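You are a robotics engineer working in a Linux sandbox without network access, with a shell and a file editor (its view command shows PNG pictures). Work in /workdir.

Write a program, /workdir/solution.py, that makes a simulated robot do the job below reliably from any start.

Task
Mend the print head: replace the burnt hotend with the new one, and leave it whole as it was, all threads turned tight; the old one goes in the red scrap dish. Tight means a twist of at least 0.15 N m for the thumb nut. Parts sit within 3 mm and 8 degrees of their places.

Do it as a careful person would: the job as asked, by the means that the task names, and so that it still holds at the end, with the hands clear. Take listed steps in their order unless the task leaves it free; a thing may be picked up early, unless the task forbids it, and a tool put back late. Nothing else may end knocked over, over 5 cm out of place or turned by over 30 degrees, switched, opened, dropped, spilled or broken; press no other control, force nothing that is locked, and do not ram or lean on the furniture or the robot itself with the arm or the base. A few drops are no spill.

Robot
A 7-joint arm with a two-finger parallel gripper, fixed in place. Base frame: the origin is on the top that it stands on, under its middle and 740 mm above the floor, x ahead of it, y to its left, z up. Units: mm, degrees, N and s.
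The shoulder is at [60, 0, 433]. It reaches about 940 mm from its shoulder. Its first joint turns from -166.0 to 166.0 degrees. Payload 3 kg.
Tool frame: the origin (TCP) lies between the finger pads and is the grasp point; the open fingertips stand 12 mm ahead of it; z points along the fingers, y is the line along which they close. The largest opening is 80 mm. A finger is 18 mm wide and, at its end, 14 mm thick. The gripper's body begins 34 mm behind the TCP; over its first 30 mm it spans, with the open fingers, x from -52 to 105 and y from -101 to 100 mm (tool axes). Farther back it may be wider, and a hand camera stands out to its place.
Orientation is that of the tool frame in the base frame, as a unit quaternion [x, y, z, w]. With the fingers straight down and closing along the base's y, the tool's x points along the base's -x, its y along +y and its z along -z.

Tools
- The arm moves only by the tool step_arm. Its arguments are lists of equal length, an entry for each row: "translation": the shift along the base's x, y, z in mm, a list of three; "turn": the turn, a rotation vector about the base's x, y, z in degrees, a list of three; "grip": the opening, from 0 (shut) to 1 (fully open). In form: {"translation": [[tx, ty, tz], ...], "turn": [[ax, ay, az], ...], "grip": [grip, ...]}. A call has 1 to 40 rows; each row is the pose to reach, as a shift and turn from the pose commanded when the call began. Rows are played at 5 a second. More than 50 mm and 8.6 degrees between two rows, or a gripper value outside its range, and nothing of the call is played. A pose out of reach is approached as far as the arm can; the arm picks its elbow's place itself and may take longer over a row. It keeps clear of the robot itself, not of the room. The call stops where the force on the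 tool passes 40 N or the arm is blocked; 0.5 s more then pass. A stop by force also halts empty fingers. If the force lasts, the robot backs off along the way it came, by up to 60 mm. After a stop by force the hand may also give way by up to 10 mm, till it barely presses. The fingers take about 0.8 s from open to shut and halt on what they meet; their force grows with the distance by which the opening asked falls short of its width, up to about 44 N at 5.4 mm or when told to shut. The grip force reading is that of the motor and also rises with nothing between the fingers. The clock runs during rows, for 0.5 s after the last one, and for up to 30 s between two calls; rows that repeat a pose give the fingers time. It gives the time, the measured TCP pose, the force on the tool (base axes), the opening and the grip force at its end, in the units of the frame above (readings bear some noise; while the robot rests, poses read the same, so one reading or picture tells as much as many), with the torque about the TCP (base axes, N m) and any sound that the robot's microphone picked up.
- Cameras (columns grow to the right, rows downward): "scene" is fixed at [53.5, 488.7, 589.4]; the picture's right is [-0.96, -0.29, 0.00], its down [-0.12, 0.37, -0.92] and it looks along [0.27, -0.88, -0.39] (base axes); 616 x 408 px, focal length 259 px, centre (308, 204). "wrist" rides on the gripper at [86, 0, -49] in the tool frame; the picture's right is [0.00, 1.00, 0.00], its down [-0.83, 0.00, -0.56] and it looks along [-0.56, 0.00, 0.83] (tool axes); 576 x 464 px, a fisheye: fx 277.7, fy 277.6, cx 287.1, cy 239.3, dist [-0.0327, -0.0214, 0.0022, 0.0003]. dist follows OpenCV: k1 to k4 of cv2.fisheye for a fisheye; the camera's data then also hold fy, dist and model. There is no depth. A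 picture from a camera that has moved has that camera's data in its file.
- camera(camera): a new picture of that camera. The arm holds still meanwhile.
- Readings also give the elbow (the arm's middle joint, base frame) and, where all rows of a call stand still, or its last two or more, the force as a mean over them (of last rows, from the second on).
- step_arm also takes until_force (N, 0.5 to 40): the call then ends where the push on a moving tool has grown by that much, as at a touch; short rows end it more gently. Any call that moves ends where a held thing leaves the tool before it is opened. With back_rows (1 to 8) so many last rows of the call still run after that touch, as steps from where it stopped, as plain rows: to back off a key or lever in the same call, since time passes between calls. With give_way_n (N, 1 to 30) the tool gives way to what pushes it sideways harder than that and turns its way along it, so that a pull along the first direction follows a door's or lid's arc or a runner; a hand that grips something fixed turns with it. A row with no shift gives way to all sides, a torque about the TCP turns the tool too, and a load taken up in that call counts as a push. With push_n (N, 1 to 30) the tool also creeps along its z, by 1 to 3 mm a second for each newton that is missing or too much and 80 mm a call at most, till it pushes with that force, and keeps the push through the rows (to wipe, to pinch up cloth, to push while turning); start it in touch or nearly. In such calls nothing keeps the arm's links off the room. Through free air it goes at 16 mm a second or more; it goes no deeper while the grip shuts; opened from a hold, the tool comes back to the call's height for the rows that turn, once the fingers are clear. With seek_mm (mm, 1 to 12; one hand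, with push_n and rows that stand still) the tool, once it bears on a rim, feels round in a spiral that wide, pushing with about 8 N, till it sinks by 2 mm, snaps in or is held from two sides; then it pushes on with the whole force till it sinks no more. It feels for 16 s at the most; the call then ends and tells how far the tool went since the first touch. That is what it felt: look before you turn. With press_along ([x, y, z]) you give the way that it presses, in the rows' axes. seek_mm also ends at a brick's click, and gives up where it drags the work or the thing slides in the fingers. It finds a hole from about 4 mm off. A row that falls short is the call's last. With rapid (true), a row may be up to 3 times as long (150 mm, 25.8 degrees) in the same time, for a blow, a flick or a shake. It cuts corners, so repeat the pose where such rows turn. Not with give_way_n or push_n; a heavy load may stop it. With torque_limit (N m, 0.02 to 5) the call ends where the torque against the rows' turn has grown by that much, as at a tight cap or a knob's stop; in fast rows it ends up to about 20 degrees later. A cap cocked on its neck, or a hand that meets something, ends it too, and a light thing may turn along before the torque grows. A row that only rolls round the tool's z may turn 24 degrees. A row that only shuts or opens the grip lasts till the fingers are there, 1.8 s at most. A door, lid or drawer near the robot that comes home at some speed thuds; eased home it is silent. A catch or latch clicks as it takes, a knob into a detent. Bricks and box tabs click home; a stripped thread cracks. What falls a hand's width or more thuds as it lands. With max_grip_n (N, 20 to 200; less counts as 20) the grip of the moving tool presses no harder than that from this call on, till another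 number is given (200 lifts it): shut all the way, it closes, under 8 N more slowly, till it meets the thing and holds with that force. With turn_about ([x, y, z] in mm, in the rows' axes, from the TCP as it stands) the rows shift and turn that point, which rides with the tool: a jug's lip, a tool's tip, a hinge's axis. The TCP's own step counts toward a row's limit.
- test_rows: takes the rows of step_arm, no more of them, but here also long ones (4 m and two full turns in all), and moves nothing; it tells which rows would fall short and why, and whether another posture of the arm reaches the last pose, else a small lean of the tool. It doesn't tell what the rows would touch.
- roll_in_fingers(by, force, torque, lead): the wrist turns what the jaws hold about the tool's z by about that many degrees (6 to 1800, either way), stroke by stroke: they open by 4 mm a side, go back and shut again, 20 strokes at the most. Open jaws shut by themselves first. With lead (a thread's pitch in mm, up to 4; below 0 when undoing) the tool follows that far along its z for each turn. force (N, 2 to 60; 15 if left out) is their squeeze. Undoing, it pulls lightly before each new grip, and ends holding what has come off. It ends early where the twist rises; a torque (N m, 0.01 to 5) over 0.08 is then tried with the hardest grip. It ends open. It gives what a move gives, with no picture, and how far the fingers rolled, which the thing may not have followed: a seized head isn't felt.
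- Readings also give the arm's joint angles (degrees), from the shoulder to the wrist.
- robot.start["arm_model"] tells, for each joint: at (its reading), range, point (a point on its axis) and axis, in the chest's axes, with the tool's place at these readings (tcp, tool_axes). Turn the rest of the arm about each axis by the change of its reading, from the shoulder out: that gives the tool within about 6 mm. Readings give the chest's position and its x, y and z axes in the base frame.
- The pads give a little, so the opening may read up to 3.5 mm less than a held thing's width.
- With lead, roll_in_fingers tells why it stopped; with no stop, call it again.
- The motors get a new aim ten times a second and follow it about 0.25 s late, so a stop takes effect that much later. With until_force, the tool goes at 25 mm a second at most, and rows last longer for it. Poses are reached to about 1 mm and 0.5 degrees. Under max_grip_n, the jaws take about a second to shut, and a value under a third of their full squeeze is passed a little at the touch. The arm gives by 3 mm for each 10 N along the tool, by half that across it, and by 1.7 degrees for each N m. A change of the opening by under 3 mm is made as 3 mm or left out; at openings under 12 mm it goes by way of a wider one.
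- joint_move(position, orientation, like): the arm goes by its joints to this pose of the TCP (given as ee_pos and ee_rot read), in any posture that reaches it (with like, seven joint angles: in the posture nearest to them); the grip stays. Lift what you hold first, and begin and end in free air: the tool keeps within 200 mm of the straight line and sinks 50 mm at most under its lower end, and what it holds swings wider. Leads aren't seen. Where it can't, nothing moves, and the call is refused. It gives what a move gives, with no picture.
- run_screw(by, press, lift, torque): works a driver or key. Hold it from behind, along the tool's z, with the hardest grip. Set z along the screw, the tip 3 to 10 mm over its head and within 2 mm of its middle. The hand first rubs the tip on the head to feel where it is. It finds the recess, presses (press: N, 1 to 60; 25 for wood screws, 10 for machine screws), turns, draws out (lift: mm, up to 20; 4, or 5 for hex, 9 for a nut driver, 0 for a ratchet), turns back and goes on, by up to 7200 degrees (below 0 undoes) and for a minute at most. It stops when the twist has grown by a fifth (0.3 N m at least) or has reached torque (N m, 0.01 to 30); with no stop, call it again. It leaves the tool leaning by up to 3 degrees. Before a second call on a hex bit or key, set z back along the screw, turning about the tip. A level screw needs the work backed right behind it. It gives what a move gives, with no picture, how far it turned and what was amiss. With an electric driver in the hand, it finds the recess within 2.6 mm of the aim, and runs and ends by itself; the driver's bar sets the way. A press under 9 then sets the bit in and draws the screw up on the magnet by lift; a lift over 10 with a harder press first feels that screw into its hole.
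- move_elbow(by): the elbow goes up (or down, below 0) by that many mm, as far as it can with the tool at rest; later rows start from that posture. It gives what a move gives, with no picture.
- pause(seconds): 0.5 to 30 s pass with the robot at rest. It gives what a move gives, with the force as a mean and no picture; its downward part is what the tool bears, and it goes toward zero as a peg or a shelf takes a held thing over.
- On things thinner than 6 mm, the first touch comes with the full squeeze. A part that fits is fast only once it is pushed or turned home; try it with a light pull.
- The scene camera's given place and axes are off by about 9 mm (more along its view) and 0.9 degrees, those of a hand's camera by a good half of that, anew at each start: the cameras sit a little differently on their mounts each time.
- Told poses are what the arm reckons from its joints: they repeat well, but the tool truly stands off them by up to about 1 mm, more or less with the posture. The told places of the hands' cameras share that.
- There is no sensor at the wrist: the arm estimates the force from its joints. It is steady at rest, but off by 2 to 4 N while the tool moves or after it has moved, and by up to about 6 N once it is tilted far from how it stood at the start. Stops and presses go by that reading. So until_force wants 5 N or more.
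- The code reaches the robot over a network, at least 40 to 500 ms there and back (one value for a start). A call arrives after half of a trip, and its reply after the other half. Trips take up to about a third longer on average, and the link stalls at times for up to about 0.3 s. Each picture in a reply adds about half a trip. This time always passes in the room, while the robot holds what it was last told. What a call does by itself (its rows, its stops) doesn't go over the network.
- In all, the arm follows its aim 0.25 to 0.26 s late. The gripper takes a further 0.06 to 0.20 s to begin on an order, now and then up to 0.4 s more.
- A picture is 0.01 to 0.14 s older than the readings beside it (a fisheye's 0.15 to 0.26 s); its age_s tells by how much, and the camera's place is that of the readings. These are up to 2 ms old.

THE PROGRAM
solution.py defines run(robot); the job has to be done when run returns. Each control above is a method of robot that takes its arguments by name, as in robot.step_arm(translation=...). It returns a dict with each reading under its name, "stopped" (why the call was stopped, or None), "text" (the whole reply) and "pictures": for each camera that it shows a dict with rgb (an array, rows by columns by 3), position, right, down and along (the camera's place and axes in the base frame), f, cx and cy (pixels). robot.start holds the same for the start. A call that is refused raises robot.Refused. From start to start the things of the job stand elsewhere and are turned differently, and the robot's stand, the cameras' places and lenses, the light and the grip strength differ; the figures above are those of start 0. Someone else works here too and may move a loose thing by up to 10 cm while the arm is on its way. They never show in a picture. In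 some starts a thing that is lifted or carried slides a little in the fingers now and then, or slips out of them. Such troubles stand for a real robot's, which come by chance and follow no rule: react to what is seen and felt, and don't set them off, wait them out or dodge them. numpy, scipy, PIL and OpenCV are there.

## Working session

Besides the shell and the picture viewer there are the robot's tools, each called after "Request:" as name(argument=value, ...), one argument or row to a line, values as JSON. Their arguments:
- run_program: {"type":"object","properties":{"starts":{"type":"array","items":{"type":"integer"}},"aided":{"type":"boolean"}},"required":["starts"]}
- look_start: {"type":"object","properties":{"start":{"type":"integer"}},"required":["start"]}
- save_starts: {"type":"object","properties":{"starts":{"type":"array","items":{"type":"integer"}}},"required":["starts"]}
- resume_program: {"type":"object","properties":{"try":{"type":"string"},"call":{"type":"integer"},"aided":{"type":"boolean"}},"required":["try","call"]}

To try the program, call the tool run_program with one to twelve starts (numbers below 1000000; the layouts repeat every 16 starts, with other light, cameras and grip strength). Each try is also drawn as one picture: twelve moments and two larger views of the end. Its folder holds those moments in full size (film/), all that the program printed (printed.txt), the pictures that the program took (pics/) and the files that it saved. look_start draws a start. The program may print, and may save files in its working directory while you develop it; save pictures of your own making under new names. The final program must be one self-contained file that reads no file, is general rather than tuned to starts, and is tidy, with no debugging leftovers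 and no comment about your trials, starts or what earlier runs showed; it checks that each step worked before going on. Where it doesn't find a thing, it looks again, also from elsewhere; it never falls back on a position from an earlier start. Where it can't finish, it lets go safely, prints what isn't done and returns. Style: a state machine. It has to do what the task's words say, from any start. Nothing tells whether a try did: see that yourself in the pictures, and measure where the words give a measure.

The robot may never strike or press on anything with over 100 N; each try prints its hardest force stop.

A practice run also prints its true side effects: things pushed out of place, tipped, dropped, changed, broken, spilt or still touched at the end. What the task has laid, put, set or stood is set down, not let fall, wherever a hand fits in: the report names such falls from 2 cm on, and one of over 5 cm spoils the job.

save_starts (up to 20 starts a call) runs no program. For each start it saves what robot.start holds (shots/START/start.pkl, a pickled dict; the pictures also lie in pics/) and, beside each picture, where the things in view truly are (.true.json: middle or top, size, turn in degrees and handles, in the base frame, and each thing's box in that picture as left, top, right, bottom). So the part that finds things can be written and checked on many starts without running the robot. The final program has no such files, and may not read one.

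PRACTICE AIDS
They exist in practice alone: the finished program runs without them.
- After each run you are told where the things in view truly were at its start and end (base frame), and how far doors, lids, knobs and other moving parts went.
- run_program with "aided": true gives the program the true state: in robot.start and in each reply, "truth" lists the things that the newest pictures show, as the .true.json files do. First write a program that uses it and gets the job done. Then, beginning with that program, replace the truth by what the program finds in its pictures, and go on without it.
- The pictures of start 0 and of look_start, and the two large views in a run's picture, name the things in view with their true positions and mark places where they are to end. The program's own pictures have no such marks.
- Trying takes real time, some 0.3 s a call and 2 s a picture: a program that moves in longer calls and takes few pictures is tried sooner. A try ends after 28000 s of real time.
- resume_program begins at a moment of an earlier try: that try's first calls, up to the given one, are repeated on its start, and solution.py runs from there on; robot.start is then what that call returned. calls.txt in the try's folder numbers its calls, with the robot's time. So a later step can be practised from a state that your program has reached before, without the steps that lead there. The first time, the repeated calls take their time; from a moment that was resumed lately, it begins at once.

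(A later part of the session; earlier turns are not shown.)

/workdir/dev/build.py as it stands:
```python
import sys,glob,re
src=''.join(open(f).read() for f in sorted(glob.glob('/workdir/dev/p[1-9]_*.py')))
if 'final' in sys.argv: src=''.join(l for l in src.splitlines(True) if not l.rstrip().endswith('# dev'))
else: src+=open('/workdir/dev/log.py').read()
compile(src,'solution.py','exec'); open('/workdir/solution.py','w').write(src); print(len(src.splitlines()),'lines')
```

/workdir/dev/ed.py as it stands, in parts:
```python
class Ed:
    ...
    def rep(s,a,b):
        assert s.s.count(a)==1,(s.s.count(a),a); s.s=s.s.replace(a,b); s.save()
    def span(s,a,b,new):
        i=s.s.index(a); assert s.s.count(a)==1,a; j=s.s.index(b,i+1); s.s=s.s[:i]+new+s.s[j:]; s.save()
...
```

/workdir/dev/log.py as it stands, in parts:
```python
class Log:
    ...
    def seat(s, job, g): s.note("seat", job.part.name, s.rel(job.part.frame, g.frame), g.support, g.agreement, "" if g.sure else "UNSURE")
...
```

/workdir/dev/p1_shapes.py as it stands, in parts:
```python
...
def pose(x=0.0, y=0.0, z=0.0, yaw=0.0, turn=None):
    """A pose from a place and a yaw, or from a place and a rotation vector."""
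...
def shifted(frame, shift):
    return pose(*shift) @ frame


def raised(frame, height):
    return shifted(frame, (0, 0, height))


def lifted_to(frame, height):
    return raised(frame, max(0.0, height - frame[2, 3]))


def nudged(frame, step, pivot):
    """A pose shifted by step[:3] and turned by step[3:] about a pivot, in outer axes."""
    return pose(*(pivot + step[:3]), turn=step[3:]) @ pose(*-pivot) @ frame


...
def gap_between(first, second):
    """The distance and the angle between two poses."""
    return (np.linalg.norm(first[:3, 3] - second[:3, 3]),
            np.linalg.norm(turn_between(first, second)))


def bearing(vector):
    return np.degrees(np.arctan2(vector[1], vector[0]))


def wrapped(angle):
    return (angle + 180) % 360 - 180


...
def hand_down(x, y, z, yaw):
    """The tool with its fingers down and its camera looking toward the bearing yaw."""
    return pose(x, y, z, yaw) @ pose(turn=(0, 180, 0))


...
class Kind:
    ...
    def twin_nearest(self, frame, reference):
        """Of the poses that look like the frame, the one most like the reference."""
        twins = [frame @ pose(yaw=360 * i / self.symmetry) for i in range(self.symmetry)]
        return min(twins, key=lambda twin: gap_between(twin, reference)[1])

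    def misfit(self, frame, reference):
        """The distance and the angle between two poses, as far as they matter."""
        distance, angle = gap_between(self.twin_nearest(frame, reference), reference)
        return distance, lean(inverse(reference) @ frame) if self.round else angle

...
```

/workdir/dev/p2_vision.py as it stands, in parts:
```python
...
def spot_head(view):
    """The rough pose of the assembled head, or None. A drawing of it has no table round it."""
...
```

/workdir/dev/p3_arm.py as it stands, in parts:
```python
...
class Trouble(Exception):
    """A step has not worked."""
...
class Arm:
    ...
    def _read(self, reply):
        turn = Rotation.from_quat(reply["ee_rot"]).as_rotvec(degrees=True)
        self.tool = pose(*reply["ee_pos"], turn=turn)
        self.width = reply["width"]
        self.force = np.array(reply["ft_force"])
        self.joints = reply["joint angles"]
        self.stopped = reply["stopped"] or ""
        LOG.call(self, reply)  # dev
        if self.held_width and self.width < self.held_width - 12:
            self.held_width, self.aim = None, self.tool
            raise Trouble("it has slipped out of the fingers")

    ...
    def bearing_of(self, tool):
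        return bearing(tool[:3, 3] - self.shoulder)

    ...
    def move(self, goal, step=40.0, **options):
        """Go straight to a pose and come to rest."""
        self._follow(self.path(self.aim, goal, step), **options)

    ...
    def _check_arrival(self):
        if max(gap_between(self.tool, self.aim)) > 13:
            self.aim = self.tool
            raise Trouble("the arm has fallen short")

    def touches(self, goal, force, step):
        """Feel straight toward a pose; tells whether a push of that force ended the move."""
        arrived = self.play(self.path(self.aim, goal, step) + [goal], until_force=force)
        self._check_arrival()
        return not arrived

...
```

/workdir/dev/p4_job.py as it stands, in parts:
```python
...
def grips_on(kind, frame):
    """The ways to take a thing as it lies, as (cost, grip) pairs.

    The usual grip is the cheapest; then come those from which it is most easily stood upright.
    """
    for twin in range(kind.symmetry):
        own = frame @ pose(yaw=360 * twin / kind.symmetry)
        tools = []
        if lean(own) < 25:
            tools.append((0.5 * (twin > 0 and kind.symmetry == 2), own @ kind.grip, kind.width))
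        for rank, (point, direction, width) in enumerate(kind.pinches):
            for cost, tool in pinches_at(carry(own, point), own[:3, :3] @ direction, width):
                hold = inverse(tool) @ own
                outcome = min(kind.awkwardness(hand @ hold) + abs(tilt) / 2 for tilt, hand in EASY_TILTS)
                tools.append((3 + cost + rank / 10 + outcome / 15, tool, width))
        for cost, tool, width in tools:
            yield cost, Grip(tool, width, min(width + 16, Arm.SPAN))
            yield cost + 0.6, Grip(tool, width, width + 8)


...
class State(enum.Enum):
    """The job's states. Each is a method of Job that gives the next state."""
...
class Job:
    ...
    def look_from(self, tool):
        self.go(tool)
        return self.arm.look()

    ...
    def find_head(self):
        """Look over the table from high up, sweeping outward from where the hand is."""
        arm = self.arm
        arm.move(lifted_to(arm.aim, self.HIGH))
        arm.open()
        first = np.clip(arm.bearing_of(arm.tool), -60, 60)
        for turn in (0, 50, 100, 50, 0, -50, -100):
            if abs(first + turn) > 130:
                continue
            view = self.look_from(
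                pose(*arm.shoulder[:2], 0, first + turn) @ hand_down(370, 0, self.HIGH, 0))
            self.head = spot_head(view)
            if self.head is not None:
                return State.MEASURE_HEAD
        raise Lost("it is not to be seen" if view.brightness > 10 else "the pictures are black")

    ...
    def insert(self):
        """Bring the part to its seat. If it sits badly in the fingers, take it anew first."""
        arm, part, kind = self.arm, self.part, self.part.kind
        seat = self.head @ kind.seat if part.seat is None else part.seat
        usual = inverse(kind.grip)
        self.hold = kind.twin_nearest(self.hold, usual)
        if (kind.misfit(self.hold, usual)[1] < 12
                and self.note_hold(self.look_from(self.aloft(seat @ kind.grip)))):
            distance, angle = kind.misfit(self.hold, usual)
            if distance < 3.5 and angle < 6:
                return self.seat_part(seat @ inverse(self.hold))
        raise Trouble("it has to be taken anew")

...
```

View /workdir/runs/047_start138/film.png

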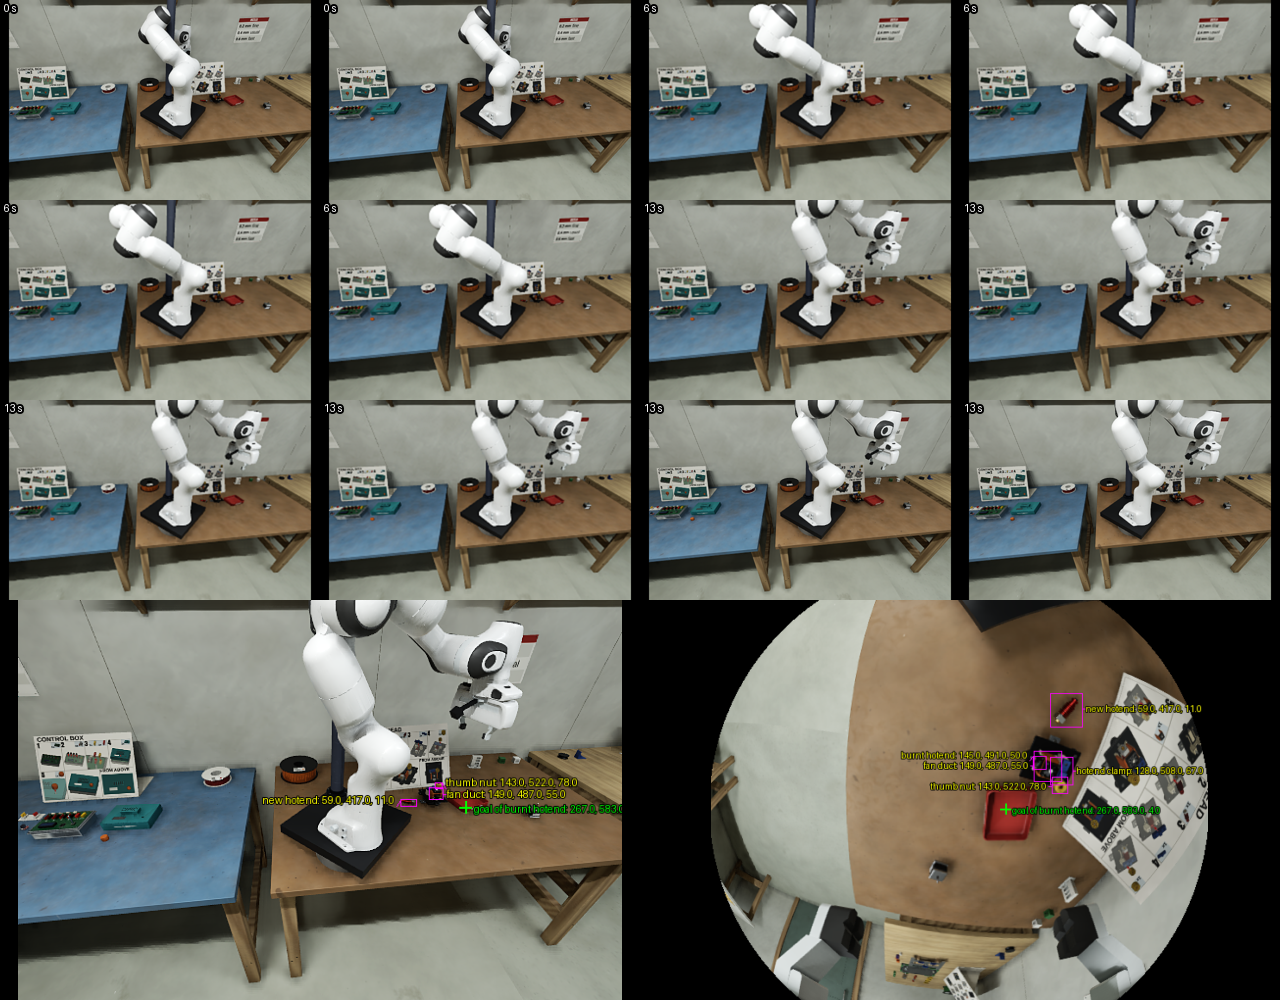

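```bash
cd /workdir/runs/047_start138; cat calls.txt | cut -c1-200; grep -n "^ *\. " log.txt
```

```text
1 1.5 s step_arm
2 3.8 s step_arm
3 6.2 s step_arm
4 8.5 s step_arm
5 12.8 s joint_move
1:        . 0 0.0 [-240.4  506.4  309.9] yaw 0 J3 102.5 J7 87.3 F [ 0.   0.  -0.1] w 80.0 
2:        . 1 1.5 [-239.5  506.5  420.2] yaw 0 J3 87.3 J7 87.3 F [-0.1 -0.4 -2.6] w 80.0 
3:        . 2 3.8 [-353.2  346.8  420.1] yaw 40 J3 81.0 J7 65.5 F [-0.5  0.8 -2.4] w 80.0 
4:        . 3 6.2 [-422.6  128.7  450. ] yaw 65 J3 71.5 J7 62.7 F [-0.5  1.9 -2. ] w 80.0 
5:        . 4 8.5 [-383.1  -78.6  500.4] yaw -270 J3 60.2 J7 59.0 F [ 0.   0.7 -3.4] w 80.0 
6:        . 5 12.8 [245.5 320.  419.4] yaw 60 J3 -2.4 J7 0.9 F [-0.7  0.7 -1. ] w 80.0 
```

```bash
cd /workdir/dev; cp p3_arm.py p4_job.py bak/; sed -n 34,135p p1_shapes.py; grep -n "class Kind" -A75 p1_shapes.py
```

```text
def inverse(frame):
    return np.linalg.inv(frame)


def carry(frame, points):
    """Points of a frame, in the axes that the frame is given in."""
    return np.asarray(points, float) @ frame[:3, :3].T + frame[:3, 3]


def shifted(frame, shift):
    return pose(*shift) @ frame


def raised(frame, height):
    return shifted(frame, (0, 0, height))


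def lifted_to(frame, height):
    return raised(frame, max(0.0, height - frame[2, 3]))


def nudged(frame, step, pivot):
    """A pose shifted by step[:3] and turned by step[3:] about a pivot, in outer axes."""
    return pose(*(pivot + step[:3]), turn=step[3:]) @ pose(*-pivot) @ frame


def turn_between(start, end):
    """The rotation vector, in outer axes, that turns one pose into another."""
    return Rotation.from_matrix(end[:3, :3] @ start[:3, :3].T).as_rotvec(degrees=True)


def gap_between(first, second):
    """The distance and the angle between two poses."""
    return (np.linalg.norm(first[:3, 3] - second[:3, 3]),
            np.linalg.norm(turn_between(first, second)))


def bearing(vector):
    return np.degrees(np.arctan2(vector[1], vector[0]))


def wrapped(angle):
    return (angle + 180) % 360 - 180


def angle_between(first, second):
    return np.degrees(np.arccos(np.clip(np.dot(first, second), -1, 1)))


def lean(frame):
    """The angle between a frame's z and the vertical."""
    return angle_between(frame[:3, 2], Z_AXIS)


def hand_down(x, y, z, yaw):
    """The tool with its fingers down and its camera looking toward the bearing yaw."""
    return pose(x, y, z, yaw) @ pose(turn=(0, 180, 0))


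def tilt_onto(start, end):
    """The shortest rotation vector that turns one direction into another."""
    axis = np.cross(start, end)
    size = np.linalg.norm(axis)
    return axis / max(size, 1e-9) * np.degrees(np.arctan2(size, np.dot(start, end)))


def tilt_and_yaw(tool):
    """A tool's orientation as a level rotation vector applied to a hand_down with a yaw."""
    tilt = tilt_onto((0, 0, -1), tool[:3, 2])
    return tilt, bearing((pose(turn=-tilt) @ tool)[:3, 1]) - 90


# ---------------------------------------------------------------- solid models

COLOURS = ("none", "black", "white", "metal", "red", "orange", "yellow", "blue")
HOTEND_AXIS = 11.0
FIN_PITCH = 3.71


class Solid:
    """The convex body between two polygons with equal numbers of corners."""

    def __init__(self, colour, lower, upper, round_side=False):
        lower, upper = np.array(lower, float), np.array(upper, float)
        self.code = COLOURS.index(colour)
        self.corners = np.vstack([lower, upper])
        count = len(lower)
        spread = [0, count // 3, 2 * count // 3]
        foot, top = self._plane(*lower[spread]), self._plane(*upper[spread])
        sides = [self._plane(lower[i - 1], lower[i], upper[i]) for i in range(count)]
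        self.planes = np.array(sides + [foot, top])
        self.edges = []
        for i, side in enumerate(sides):
            self.edges += [(lower[i - 1], lower[i], side, foot, False),
                           (upper[i - 1], upper[i], side, top, False),
                           (lower[i - 1], upper[i - 1], side, sides[i - 1], round_side)]

    def _plane(self, a, b, c):
        (x, y, z), (u, v, w) = b - a, c - a
        normal = np.array([y * w - z * v, z * u - x * w, x * v - y * u])
        normal *= np.sign(normal @ (a - self.corners.mean(0))) / np.linalg.norm(normal)
        return np.append(normal, normal @ a)
308:class Kind:
309-    """What is known beforehand about a kind of thing; all is given in its own frame."""
310-
311-    model: Model
312-    colour: str
313-    rests: tuple = ((0, 0, 0),)     # the turns from upright in which it lies still
314-    symmetry: int = 2               # how often it looks the same in a turn about its z
315-    seat: np.ndarray = None         # its place on the carriage
316-    grip: np.ndarray = None         # the tool's usual place on it
317-    pinches: tuple = ()             # (point, direction, width) where jaws fit, the usual first
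318-    lookalikes: tuple = ()          # changes of pose that a fit may mistake for none
319-
320-    @property
321-    def width(self):
322-        return self.pinches[0][2]
323-
324-    @property
325-    def round(self):
326-        """Whether its turn about its own z is of no account."""
327-        return self.symmetry > 2
328-
329-    def twin_nearest(self, frame, reference):
330-        """Of the poses that look like the frame, the one most like the reference."""
331-        twins = [frame @ pose(yaw=360 * i / self.symmetry) for i in range(self.symmetry)]
332-        return min(twins, key=lambda twin: gap_between(twin, reference)[1])
333-
334-    def misfit(self, frame, reference):
335-        """The distance and the angle between two poses, as far as they matter."""
336-        distance, angle = gap_between(self.twin_nearest(frame, reference), reference)
337-        return distance, lean(inverse(reference) @ frame) if self.round else angle
338-
339-    def lying(self, x, y, yaw, rest=(0, 0, 0)):
340-        """Its pose at rest on the table, with its middle over a given point."""
341-        frame = pose(yaw=yaw) @ pose(turn=rest)
342-        middle = carry(frame, self.model.middle)
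343-        return shifted(frame, (x - middle[0], y - middle[1], -lowest(self.model, frame)))
344-
345-    @functools.cached_property
346-    def ups(self):
347-        """The directions in it that point up when it lies still."""
348-        return np.array([carry(pose(yaw=360 * i / self.symmetry), pose(turn=rest)[2, :3])
349-                         for i in range(self.symmetry) for rest in self.rests])
350-
351-    def up_at_rest(self, frame):
352-        return self.ups[np.argmax(self.ups @ frame[2, :3])]
353-
354-    def settled(self, frame):
355-        """The nearest pose at rest on the table."""
356-        tilt = tilt_onto(frame[:3, :3] @ self.up_at_rest(frame), Z_AXIS)
357-        rest = turn_between(np.eye(4), pose(turn=tilt) @ frame)
358-        return self.lying(*carry(frame, self.model.middle)[:2], 0, rest)
359-
360-    def awkwardness(self, frame):
361-        """For setting it down in a pose: the lean that it will end with, and half its toppling."""
362-        up = self.up_at_rest(frame)
363-        return angle_between(up, Z_AXIS) + angle_between(up, frame[2, :3]) / 2
364-
365-
366-HOTEND_KIND = Kind(
367-    HOTEND, "red", ((0, 0, 0), (0, 90, 0), (0, 180, 0), (0, -90, 0)), 1,
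368-    pose(0, 0, 39), hand_down(0, 3, 16, 90),
369-    (((0, 3, 11), X_AXIS, 22), ((0, -7, 11), X_AXIS, 22),
370-     *[((0, 1, 11), carry(pose(yaw=yaw), Y_AXIS), 66) for yaw in (0, -6, 6)],
371-     *[((0, 0, 11), (x, 0, z), 22) for x, z in ring(12)[1:6]]),
372-    tuple(pose(y=fins * FIN_PITCH) for fins in (-1, -0.45, 0.45, 1)))
373-BURNT_KIND = replace(HOTEND_KIND, rests=((0, 0, 0),))   # it may lie in the dish any side up
374-CLAMP_KIND = Kind(
375-    CLAMP, "blue", ((0, 0, 0), (90, 0, 0), (0, 165, 0), (0, 180, 0)), 2,
376-    pose(0, 24, 58), hand_down(0, 0, 17, 0),
377-    (((0, 0, 9), Y_AXIS, 16), ((0, 0, 6), X_AXIS, 56), ((0, 0, 8.5), Z_AXIS, 17)),
378-    (pose(z=10.2, turn=(180, 0, 0)),))
379-NUT_KIND = Kind(
380-    NUT, "yellow", ((0, 0, 0), (88.7, -17.7, 17.7), (180, 0, 0)), 8,
381-    pose(20, 24, 68), hand_down(0, 0, 18.5, 90),
382-    (*[((0, 0, 11), (x, y, 0), 24) for x, y in ring(24)[:3]], ((0, 0, 10), Z_AXIS, 20)),
383-    (*[pose(yaw=yaw) for yaw in (-15, -5, 5, 15)], pose(z=NUT_ENDS[1], turn=(180, 0, 0))))
```

```bash
cd /workdir/dev; cat ed.py; python - <<'E'
from ed import Ed
e=Ed('p3_arm.py')
e.rep('''        self.joints = reply["joint angles"]
''','''        self.joints, self.elbow = reply["joint angles"], reply["elbow"]
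''')
e.rep('''    def touches(self, goal, force, step):''','''    def untwist(self, goal):
        """Go to a pose by the joints, so that the elbow ends up high.

        An arm that is hooked round the robot's mast first swings toward its elbow till a way is free.
        """
        side = np.sign(wrapped(bearing(self.elbow - self.shoulder) - self.bearing_of(self.tool)))
        orientation = Rotation.from_matrix(goal[:3, :3]).as_quat().tolist()
        for _ in range(5):
            with contextlib.suppress(self.robot.Refused):
                self._read(self.robot.joint_move(position=goal[:3, 3].tolist(), orientation=orientation,
                                                 like=[self.bearing_of(goal), -30, 0, 150, 0, 60, 0]))
                self.aim = goal
                return self._check_arrival()
            out = (self.aim[:3, 3] - self.shoulder) * (1, 1, 0)
            inward = np.clip(1 - 450 / np.linalg.norm(out), 0, 0.08) * out
            swing = np.array([0, 0, 25, 0, 0, 24 * side])
            self.move(nudged(shifted(self.aim, -inward), swing, self.shoulder))
        raise Trouble("the arm does not come free of the mast")

    def touches(self, goal, force, step):''')
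e=Ed('p4_job.py')
e.rep('''            tools.append((0.5 * (twin > 0 and kind.symmetry == 2), own @ kind.grip, kind.width))''','''            tools.append((2.5 * (twin > 0 and not kind.round), own @ kind.grip, kind.width))''')
e.span('''        first = np.clip(arm.bearing_of(arm.tool), -60, 60)''','''            self.head = spot_head(view)
            if self.head is not None:
                return State.MEASURE_HEAD''','''        first = np.clip(arm.bearing_of(arm.tool), -60, 60)
        posts = [pose(*arm.shoulder[:2], 0, first + turn) @ hand_down(370, 0, self.HIGH, 0)
                 for turn in (0, 50, 100, 50, 0, -50, -100) if abs(first + turn) <= 130]
        if abs(arm.joints[2]) > 45:
            arm.move(lifted_to(arm.aim, self.HIGH + 80))
            arm.untwist(raised(posts[0], 80))
        for post in posts:
            view = self.look_from(post)
''')
E
grep -n "def find_head" -A22 p4_job.py
```

```text
class Ed:
    def __init__(s,f): s.f='/workdir/dev/'+f; s.s=open(s.f).read()
    def rep(s,a,b):
        assert s.s.count(a)==1,(s.s.count(a),a); s.s=s.s.replace(a,b); s.save()
    def span(s,a,b,new):
        i=s.s.index(a); assert s.s.count(a)==1,a; j=s.s.index(b,i+1); s.s=s.s[:i]+new+s.s[j:]; s.save()
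    def save(s): open(s.f,'w').write(s.s)
365:    def find_head(self):
366-        """Look over the table from high up, sweeping outward from where the hand is."""
367-        arm = self.arm
368-        arm.move(lifted_to(arm.aim, self.HIGH))
369-        arm.open()
370-        first = np.clip(arm.bearing_of(arm.tool), -60, 60)
371-        posts = [pose(*arm.shoulder[:2], 0, first + turn) @ hand_down(370, 0, self.HIGH, 0)
372-                 for turn in (0, 50, 100, 50, 0, -50, -100) if abs(first + turn) <= 130]
373-        if abs(arm.joints[2]) > 45:
374-            arm.move(lifted_to(arm.aim, self.HIGH + 80))
375-            arm.untwist(raised(posts[0], 80))
376-        for post in posts:
377-            view = self.look_from(post)
378-            self.head = spot_head(view)
379-            if self.head is not None:
380-                return State.MEASURE_HEAD
381-        raise Lost("it is not to be seen" if view.brightness > 10 else "the pictures are black")
382-
383-    def measure_head(self):
384-        """Fit the head, and the camera's seat on the hand, to pictures from five sides."""
385-        views = [self.look_from(self.over_head(0, -70, 260, 90))]
386-        self.head = spot_head(views[0])
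387-        if self.head is None:
```

```bash
cd /workdir/dev; python - <<'E'
from ed import Ed
e=Ed('p4_job.py')
e.rep('''        self.hold = kind.twin_nearest(self.hold, usual)
        if (kind.misfit(self.hold, usual)[1] < 12
                and self.note_hold''','''        if kind.round or self.setbacks[part] > self.PATIENCE / 2:
            self.hold = kind.twin_nearest(self.hold, usual)
        if (gap_between(self.hold, usual)[1] < 45 and kind.misfit(self.hold, usual)[1] < 12
                and self.note_hold''')
e.rep('''"""Bring the part to its seat. If it sits badly in the fingers, take it anew first."""''','''"""Bring the part to its seat. If it is held badly or the wrong way round, take it anew first."""''')
E
python build.py
```

```text
2161 lines
```

Request:
run_program(
  starts=[138,139,137,27,166,167,168,169,170,171,172,173],
  aided=true,
)

```text
start 138: the program ran to its end; ended at 1008 s after 347 calls; force stops 0; side effects: none; picture: runs/048_start138/film.png
truly, at the start (base frame, mm): new hotend middle [59.0, 417.0, 11.0], turned 114.0 degrees; hotend clamp middle [128.0, 508.0, 67.0], turned 45.0 degrees; thumb nut middle [143.0, 522.0, 78.0], turned 45.0 degrees; fan duct middle [149.0, 487.0, 55.0], turned 45.0 degrees; red scrap dish inside top [267.0, 583.0, 4.0], turned 59.0 degrees; leaflet middle [-54.0, 608.0, 133.0], turned 48.0 degrees; filament spool middle [-510.0, 312.0, 32.0], turned 45.0 degrees
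truly, at the end (base frame, mm): new hotend middle [146.0, 491.0, 50.0], turned 45.0 degrees; hotend clamp middle [128.0, 509.0, 67.0], turned 45.0 degrees; thumb nut middle [143.0, 522.0, 78.0], turned -16.0 degrees; fan duct middle [149.0, 487.0, 55.0], turned 45.0 degrees; burnt hotend middle [266.0, 583.0, 15.0], turned 30.0 degrees; red scrap dish inside top [267.0, 583.0, 4.0], turned 59.0 degrees; red scrap dish middle [267.0, 583.0, 14.0], turned 59.0 degrees; leaflet middle [-54.0, 608.0, 133.0], turned 48.0 degrees; stepper motor middle [511.0, 663.0, 31.0], turned 35.0 degrees
new hotend, insert: it has slipped out of the fingers
new hotend, insert: it has to be taken anew
Done: the head is whole with the new hotend, and the burnt one is in the dish.

start 139: the program ran to its end; ended at 884 s after 281 calls; force stops 0; side effects: none; picture: runs/048_start139/film.png
truly, at the start (base frame, mm): new hotend middle [48.0, 363.0, 11.0], turned 24.0 degrees; hotend clamp middle [128.0, 578.0, 67.0], turned 45.0 degrees; thumb nut middle [143.0, 593.0, 78.0], turned 45.0 degrees; fan duct middle [149.0, 558.0, 55.0], turned 45.0 degrees; burnt hotend middle [145.0, 562.0, 50.0], turned 45.0 degrees; red scrap dish inside top [343.0, 750.0, 4.0], turned 74.0 degrees; leaflet middle [-59.0, 682.0, 133.0], turned 51.0 degrees
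truly, at the end (base frame, mm): new hotend middle [145.0, 562.0, 50.0], turned 45.0 degrees; hotend clamp middle [128.0, 579.0, 67.0], turned 45.0 degrees; thumb nut middle [143.0, 593.0, 78.0], turned 28.0 degrees; fan duct middle [149.0, 558.0, 55.0], turned 45.0 degrees; burnt hotend middle [335.0, 731.0, 15.0], turned -1.0 degrees; red scrap dish inside top [343.0, 750.0, 4.0], turned 74.0 degrees; leaflet middle [-59.0, 682.0, 133.0], turned 51.0 degrees; red scrap dish middle [343.0, 750.0, 14.0], turned 74.0 degrees; stepper motor middle [511.0, 733.0, 31.0], turned 35.0 degrees
Done: the head is whole with the new hotend, and the burnt one is in the dish.

start 137: the program ran to its end; ended at 798 s after 283 calls; force stops 0; side effects: none; picture: runs/048_start137/film.png
truly, at the start (base frame, mm): new hotend middle [223.0, 346.0, 11.0], turned 100.0 degrees; hotend clamp middle [450.0, 318.0, 67.0], turned 0.0 degrees; thumb nut middle [470.0, 318.0, 78.0], turned 0.0 degrees; fan duct middle [450.0, 289.0, 55.0], turned 0.0 degrees; burnt hotend middle [450.0, 294.0, 50.0], turned 0.0 degrees; red scrap dish inside top [701.0, 201.0, 4.0], turned -29.0 degrees; leaflet middle [477.0, 593.0, 133.0], turned 3.0 degrees
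truly, at the end (base frame, mm): new hotend middle [450.0, 294.0, 50.0], turned 0.0 degrees; hotend clamp middle [450.0, 318.0, 67.0], turned 0.0 degrees; thumb nut middle [470.0, 318.0, 78.0], turned -67.0 degrees; fan duct middle [450.0, 289.0, 55.0], turned 0.0 degrees; burnt hotend middle [700.0, 203.0, 15.0], turned -15.0 degrees; red scrap dish inside top [702.0, 201.0, 4.0], turned -29.0 degrees; red scrap dish middle [702.0, 201.0, 14.0], turned -29.0 degrees; leaflet middle [477.0, 593.0, 133.0], turned 3.0 degrees; stepper motor middle [830.0, 157.0, 31.0], turned -10.0 degrees
Done: the head is whole with the new hotend, and the burnt one is in the dish.

start 27: the program ran to its end; ended at 758 s after 280 calls; force stops 0; side effects: none; picture: runs/048_start27/film.png
truly, at the start (base frame, mm): new hotend middle [48.0, 363.0, 11.0], turned 24.0 degrees; hotend clamp middle [128.0, 578.0, 67.0], turned 45.0 degrees; thumb nut middle [143.0, 593.0, 78.0], turned 45.0 degrees; fan duct middle [149.0, 558.0, 55.0], turned 45.0 degrees; burnt hotend middle [145.0, 562.0, 50.0], turned 45.0 degrees; red scrap dish inside top [343.0, 750.0, 4.0], turned 74.0 degrees; leaflet middle [-59.0, 682.0, 133.0], turned 51.0 degrees
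truly, at the end (base frame, mm): new hotend middle [145.0, 562.0, 50.0], turned 45.0 degrees; hotend clamp middle [129.0, 579.0, 67.0], turned 45.0 degrees; thumb nut middle [143.0, 593.0, 78.0], turned -18.0 degrees; fan duct middle [149.0, 558.0, 55.0], turned 45.0 degrees; burnt hotend middle [335.0, 729.0, 15.0], turned -2.0 degrees; red scrap dish inside top [343.0, 750.0, 4.0], turned 74.0 degrees; leaflet middle [-59.0, 682.0, 133.0], turned 51.0 degrees; red scrap dish middle [343.0, 750.0, 14.0], turned 74.0 degrees; stepper motor middle [511.0, 733.0, 31.0], turned 35.0 degrees
Done: the head is whole with the new hotend, and the burnt one is in the dish.

start 166: the program ran to its end; ended at 832 s after 310 calls; force stops 0; side effects: none; picture: runs/048_start166/film.png
truly, at the start (base frame, mm): new hotend middle [78.0, 475.0, 11.0], turned -159.0 degrees; hotend clamp middle [128.0, 578.0, 67.0], turned 45.0 degrees; thumb nut middle [143.0, 593.0, 78.0], turned 45.0 degrees; fan duct middle [149.0, 558.0, 55.0], turned 45.0 degrees; burnt hotend middle [145.0, 562.0, 50.0], turned 45.0 degrees; red scrap dish inside top [256.0, 643.0, 4.0], turned 62.0 degrees; red scrap dish middle [256.0, 643.0, 14.0], turned 62.0 degrees; leaflet middle [-15.0, 742.0, 133.0], turned 50.0 degrees
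truly, at the end (base frame, mm): new hotend middle [146.0, 562.0, 50.0], turned 45.0 degrees; hotend clamp middle [128.0, 578.0, 67.0], turned 46.0 degrees; thumb nut middle [143.0, 593.0, 78.0], turned -16.0 degrees; fan duct middle [149.0, 558.0, 55.0], turned 45.0 degrees; burnt hotend middle [254.0, 643.0, 15.0], turned 30.0 degrees; red scrap dish inside top [256.0, 643.0, 4.0], turned 62.0 degrees; red scrap dish middle [256.0, 643.0, 14.0], turned 62.0 degrees; leaflet middle [-15.0, 742.0, 133.0], turned 50.0 degrees; stepper motor middle [511.0, 733.0, 31.0], turned 35.0 degrees
new hotend, insert: it has to be taken anew
Done: the head is whole with the new hotend, and the burnt one is in the dish.

start 167: the program ran to its end; ended at 887 s after 279 calls; force stops 0; side effects: none; picture: runs/048_start167/film.png
truly, at the start (base frame, mm): new hotend middle [219.0, 470.0, 11.0], turned 16.0 degrees; hotend clamp middle [93.0, 543.0, 67.0], turned 45.0 degrees; thumb nut middle [107.0, 557.0, 78.0], turned 45.0 degrees; fan duct middle [114.0, 523.0, 55.0], turned 45.0 degrees; burnt hotend middle [110.0, 526.0, 50.0], turned 45.0 degrees; red scrap dish inside top [261.0, 672.0, 4.0], turned 76.0 degrees; leaflet middle [-33.0, 805.0, 133.0], turned 51.0 degrees
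truly, at the end (base frame, mm): new hotend middle [110.0, 527.0, 50.0], turned 45.0 degrees; hotend clamp middle [93.0, 544.0, 67.0], turned 45.0 degrees; thumb nut middle [107.0, 557.0, 78.0], turned -20.0 degrees; fan duct middle [114.0, 523.0, 55.0], turned 45.0 degrees; burnt hotend middle [259.0, 670.0, 15.0], turned 30.0 degrees; red scrap dish inside top [261.0, 673.0, 4.0], turned 76.0 degrees; red scrap dish middle [261.0, 673.0, 14.0], turned 76.0 degrees; leaflet middle [-33.0, 805.0, 133.0], turned 51.0 degrees; stepper motor middle [476.0, 698.0, 31.0], turned 35.0 degrees
Done: the head is whole with the new hotend, and the burnt one is in the dish.

start 168: the program ran to its end; ended at 808 s after 294 calls; force stops 0; side effects: none; picture: runs/048_start168/film.png
truly, at the start (base frame, mm): new hotend middle [485.0, 101.0, 11.0], turned -13.0 degrees; hotend clamp middle [600.0, 218.0, 67.0], turned 0.0 degrees; thumb nut middle [620.0, 218.0, 78.0], turned 0.0 degrees; fan duct middle [600.0, 189.0, 55.0], turned 0.0 degrees; burnt hotend middle [600.0, 194.0, 50.0], turned 0.0 degrees; red scrap dish inside top [826.0, 132.0, 4.0], turned 27.0 degrees; leaflet middle [512.0, 406.0, 133.0], turned -6.0 degrees
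truly, at the end (base frame, mm): new hotend middle [600.0, 194.0, 50.0], turned 0.0 degrees; hotend clamp middle [600.0, 218.0, 67.0], turned 1.0 degrees; thumb nut middle [620.0, 218.0, 78.0], turned 162.0 degrees; fan duct middle [600.0, 189.0, 55.0], turned 0.0 degrees; burnt hotend middle [825.0, 135.0, 15.0], turned -45.0 degrees; red scrap dish inside top [826.0, 132.0, 4.0], turned 27.0 degrees; red scrap dish middle [826.0, 132.0, 14.0], turned 27.0 degrees; leaflet middle [512.0, 406.0, 133.0], turned -6.0 degrees; stepper motor middle [980.0, 57.0, 31.0], turned -10.0 degrees
Done: the head is whole with the new hotend, and the burnt one is in the dish.

start 169: the program ran to its end; ended at 761 s after 287 calls; force stops 0; side effects: none; picture: runs/048_start169/film.png
truly, at the start (base frame, mm): new hotend middle [223.0, 346.0, 11.0], turned 100.0 degrees; hotend clamp middle [450.0, 318.0, 67.0], turned 0.0 degrees; thumb nut middle [470.0, 318.0, 78.0], turned 0.0 degrees; fan duct middle [450.0, 289.0, 55.0], turned 0.0 degrees; burnt hotend middle [450.0, 294.0, 50.0], turned 0.0 degrees; red scrap dish inside top [701.0, 201.0, 4.0], turned -29.0 degrees; leaflet middle [477.0, 593.0, 133.0], turned 3.0 degrees; red scrap dish middle [701.0, 201.0, 14.0], turned -29.0 degrees
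truly, at the end (base frame, mm): new hotend middle [450.0, 294.0, 50.0], turned 0.0 degrees; hotend clamp middle [450.0, 318.0, 67.0], turned 0.0 degrees; thumb nut middle [470.0, 318.0, 78.0], turned -66.0 degrees; fan duct middle [450.0, 289.0, 55.0], turned 0.0 degrees; burnt hotend middle [700.0, 202.0, 15.0], turned -15.0 degrees; red scrap dish inside top [701.0, 201.0, 4.0], turned -29.0 degrees; red scrap dish middle [701.0, 201.0, 14.0], turned -29.0 degrees; leaflet middle [477.0, 593.0, 133.0], turned 3.0 degrees; stepper motor middle [830.0, 157.0, 31.0], turned -10.0 degrees
Done: the head is whole with the new hotend, and the burnt one is in the dish.

start 170: the program ran to its end; ended at 858 s after 290 calls; force stops 0; side effects: none; picture: runs/048_start170/film.png
truly, at the start (base frame, mm): new hotend middle [59.0, 417.0, 11.0], turned 114.0 degrees; hotend clamp middle [129.0, 508.0, 67.0], turned 45.0 degrees; thumb nut middle [143.0, 522.0, 78.0], turned 45.0 degrees; fan duct middle [149.0, 487.0, 55.0], turned 45.0 degrees; burnt hotend middle [146.0, 491.0, 50.0], turned 45.0 degrees; red scrap dish inside top [268.0, 583.0, 4.0], turned 59.0 degrees; leaflet middle [-54.0, 608.0, 133.0], turned 48.0 degrees; red scrap dish middle [268.0, 583.0, 14.0], turned 59.0 degrees
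truly, at the end (base frame, mm): new hotend middle [146.0, 491.0, 50.0], turned 45.0 degrees; hotend clamp middle [129.0, 508.0, 67.0], turned 45.0 degrees; thumb nut middle [143.0, 522.0, 78.0], turned -18.0 degrees; fan duct middle [149.0, 487.0, 55.0], turned 45.0 degrees; burnt hotend middle [267.0, 584.0, 15.0], turned 30.0 degrees; red scrap dish inside top [268.0, 583.0, 4.0], turned 59.0 degrees; red scrap dish middle [268.0, 583.0, 14.0], turned 59.0 degrees; leaflet middle [-54.0, 608.0, 133.0], turned 48.0 degrees; stepper motor middle [511.0, 663.0, 31.0], turned 35.0 degrees
Done: the head is whole with the new hotend, and the burnt one is in the dish.

start 171: the program ran to its end; ended at 1004 s after 594 calls; force stops 0; side effects: none; picture: runs/048_start171/film.png
truly, at the start (base frame, mm): new hotend middle [48.0, 363.0, 11.0], turned 24.0 degrees; hotend clamp middle [128.0, 578.0, 67.0], turned 45.0 degrees; thumb nut middle [143.0, 593.0, 78.0], turned 45.0 degrees; fan duct middle [149.0, 558.0, 55.0], turned 45.0 degrees; burnt hotend middle [145.0, 562.0, 50.0], turned 45.0 degrees; red scrap dish inside top [343.0, 750.0, 4.0], turned 74.0 degrees; leaflet middle [-59.0, 682.0, 133.0], turned 51.0 degrees; filament spool middle [-510.0, 382.0, 32.0], turned 45.0 degrees
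truly, at the end (base frame, mm): new hotend middle [145.0, 562.0, 50.0], turned 45.0 degrees; hotend clamp middle [128.0, 579.0, 67.0], turned 45.0 degrees; thumb nut middle [143.0, 593.0, 78.0], turned -20.0 degrees; fan duct middle [149.0, 558.0, 55.0], turned 45.0 degrees; burnt hotend middle [335.0, 730.0, 15.0], turned 15.0 degrees; red scrap dish inside top [343.0, 750.0, 4.0], turned 74.0 degrees; leaflet middle [-59.0, 682.0, 133.0], turned 51.0 degrees; red scrap dish middle [343.0, 750.0, 14.0], turned 74.0 degrees; stepper motor middle [511.0, 733.0, 31.0], turned 35.0 degrees
fan duct, park: it has slipped out of the fingers
new hotend, insert: it has to be taken anew
fan duct, lift: it has slipped out of the fingers
fan duct, insert: it has to be taken anew
fan duct, insert: it has to be taken anew
Done: the head is whole with the new hotend, and the burnt one is in the dish.

start 172: the program ran to its end; ended at 777 s after 292 calls; force stops 0; side effects: none; picture: runs/048_start172/film.png
truly, at the start (base frame, mm): new hotend middle [78.0, 435.0, 11.0], turned 170.0 degrees; hotend clamp middle [164.0, 543.0, 67.0], turned 45.0 degrees; thumb nut middle [178.0, 557.0, 78.0], turned 45.0 degrees; fan duct middle [185.0, 523.0, 55.0], turned 45.0 degrees; burnt hotend middle [181.0, 526.0, 50.0], turned 45.0 degrees; red scrap dish inside top [274.0, 789.0, 4.0], turned 55.0 degrees
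truly, at the end (base frame, mm): new hotend middle [181.0, 526.0, 50.0], turned 45.0 degrees; hotend clamp middle [164.0, 544.0, 67.0], turned 46.0 degrees; thumb nut middle [178.0, 557.0, 78.0], turned -154.0 degrees; fan duct middle [185.0, 523.0, 55.0], turned 45.0 degrees; burnt hotend middle [259.0, 772.0, 15.0], turned 1.0 degrees; red scrap dish inside top [274.0, 789.0, 4.0], turned 55.0 degrees; leaflet middle [-91.0, 624.0, 133.0], turned 36.0 degrees; red scrap dish middle [274.0, 789.0, 14.0], turned 55.0 degrees; stepper motor middle [547.0, 698.0, 31.0], turned 35.0 degrees
Done: the head is whole with the new hotend, and the burnt one is in the dish.

start 173: the program ran to its end; ended at 904 s after 332 calls; force stops 0; side effects: none; picture: runs/048_start173/film.png
truly, at the start (base frame, mm): new hotend middle [148.0, 611.0, 11.0], turned -123.0 degrees; hotend clamp middle [235.0, 614.0, 67.0], turned 45.0 degrees; thumb nut middle [249.0, 628.0, 78.0], turned 45.0 degrees; fan duct middle [255.0, 593.0, 55.0], turned 45.0 degrees; burnt hotend middle [251.0, 597.0, 50.0], turned 45.0 degrees; red scrap dish inside top [330.0, 750.0, 4.0], turned 74.0 degrees; leaflet middle [100.0, 818.0, 133.0], turned 41.0 degrees; red scrap dish middle [330.0, 750.0, 14.0], turned 74.0 degrees
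truly, at the end (base frame, mm): new hotend middle [251.0, 597.0, 50.0], turned 46.0 degrees; hotend clamp middle [235.0, 614.0, 67.0], turned 45.0 degrees; thumb nut middle [249.0, 628.0, 78.0], turned 165.0 degrees; fan duct middle [255.0, 593.0, 55.0], turned 45.0 degrees; burnt hotend middle [324.0, 736.0, 15.0], turned 15.0 degrees; red scrap dish inside top [330.0, 750.0, 4.0], turned 74.0 degrees; red scrap dish middle [330.0, 750.0, 14.0], turned 74.0 degrees; leaflet middle [100.0, 818.0, 133.0], turned 41.0 degrees; stepper motor middle [617.0, 769.0, 31.0], turned 35.0 degrees
new hotend, insert: it has to be taken anew
Done: the head is whole with the new hotend, and the burnt one is in the dish.
```

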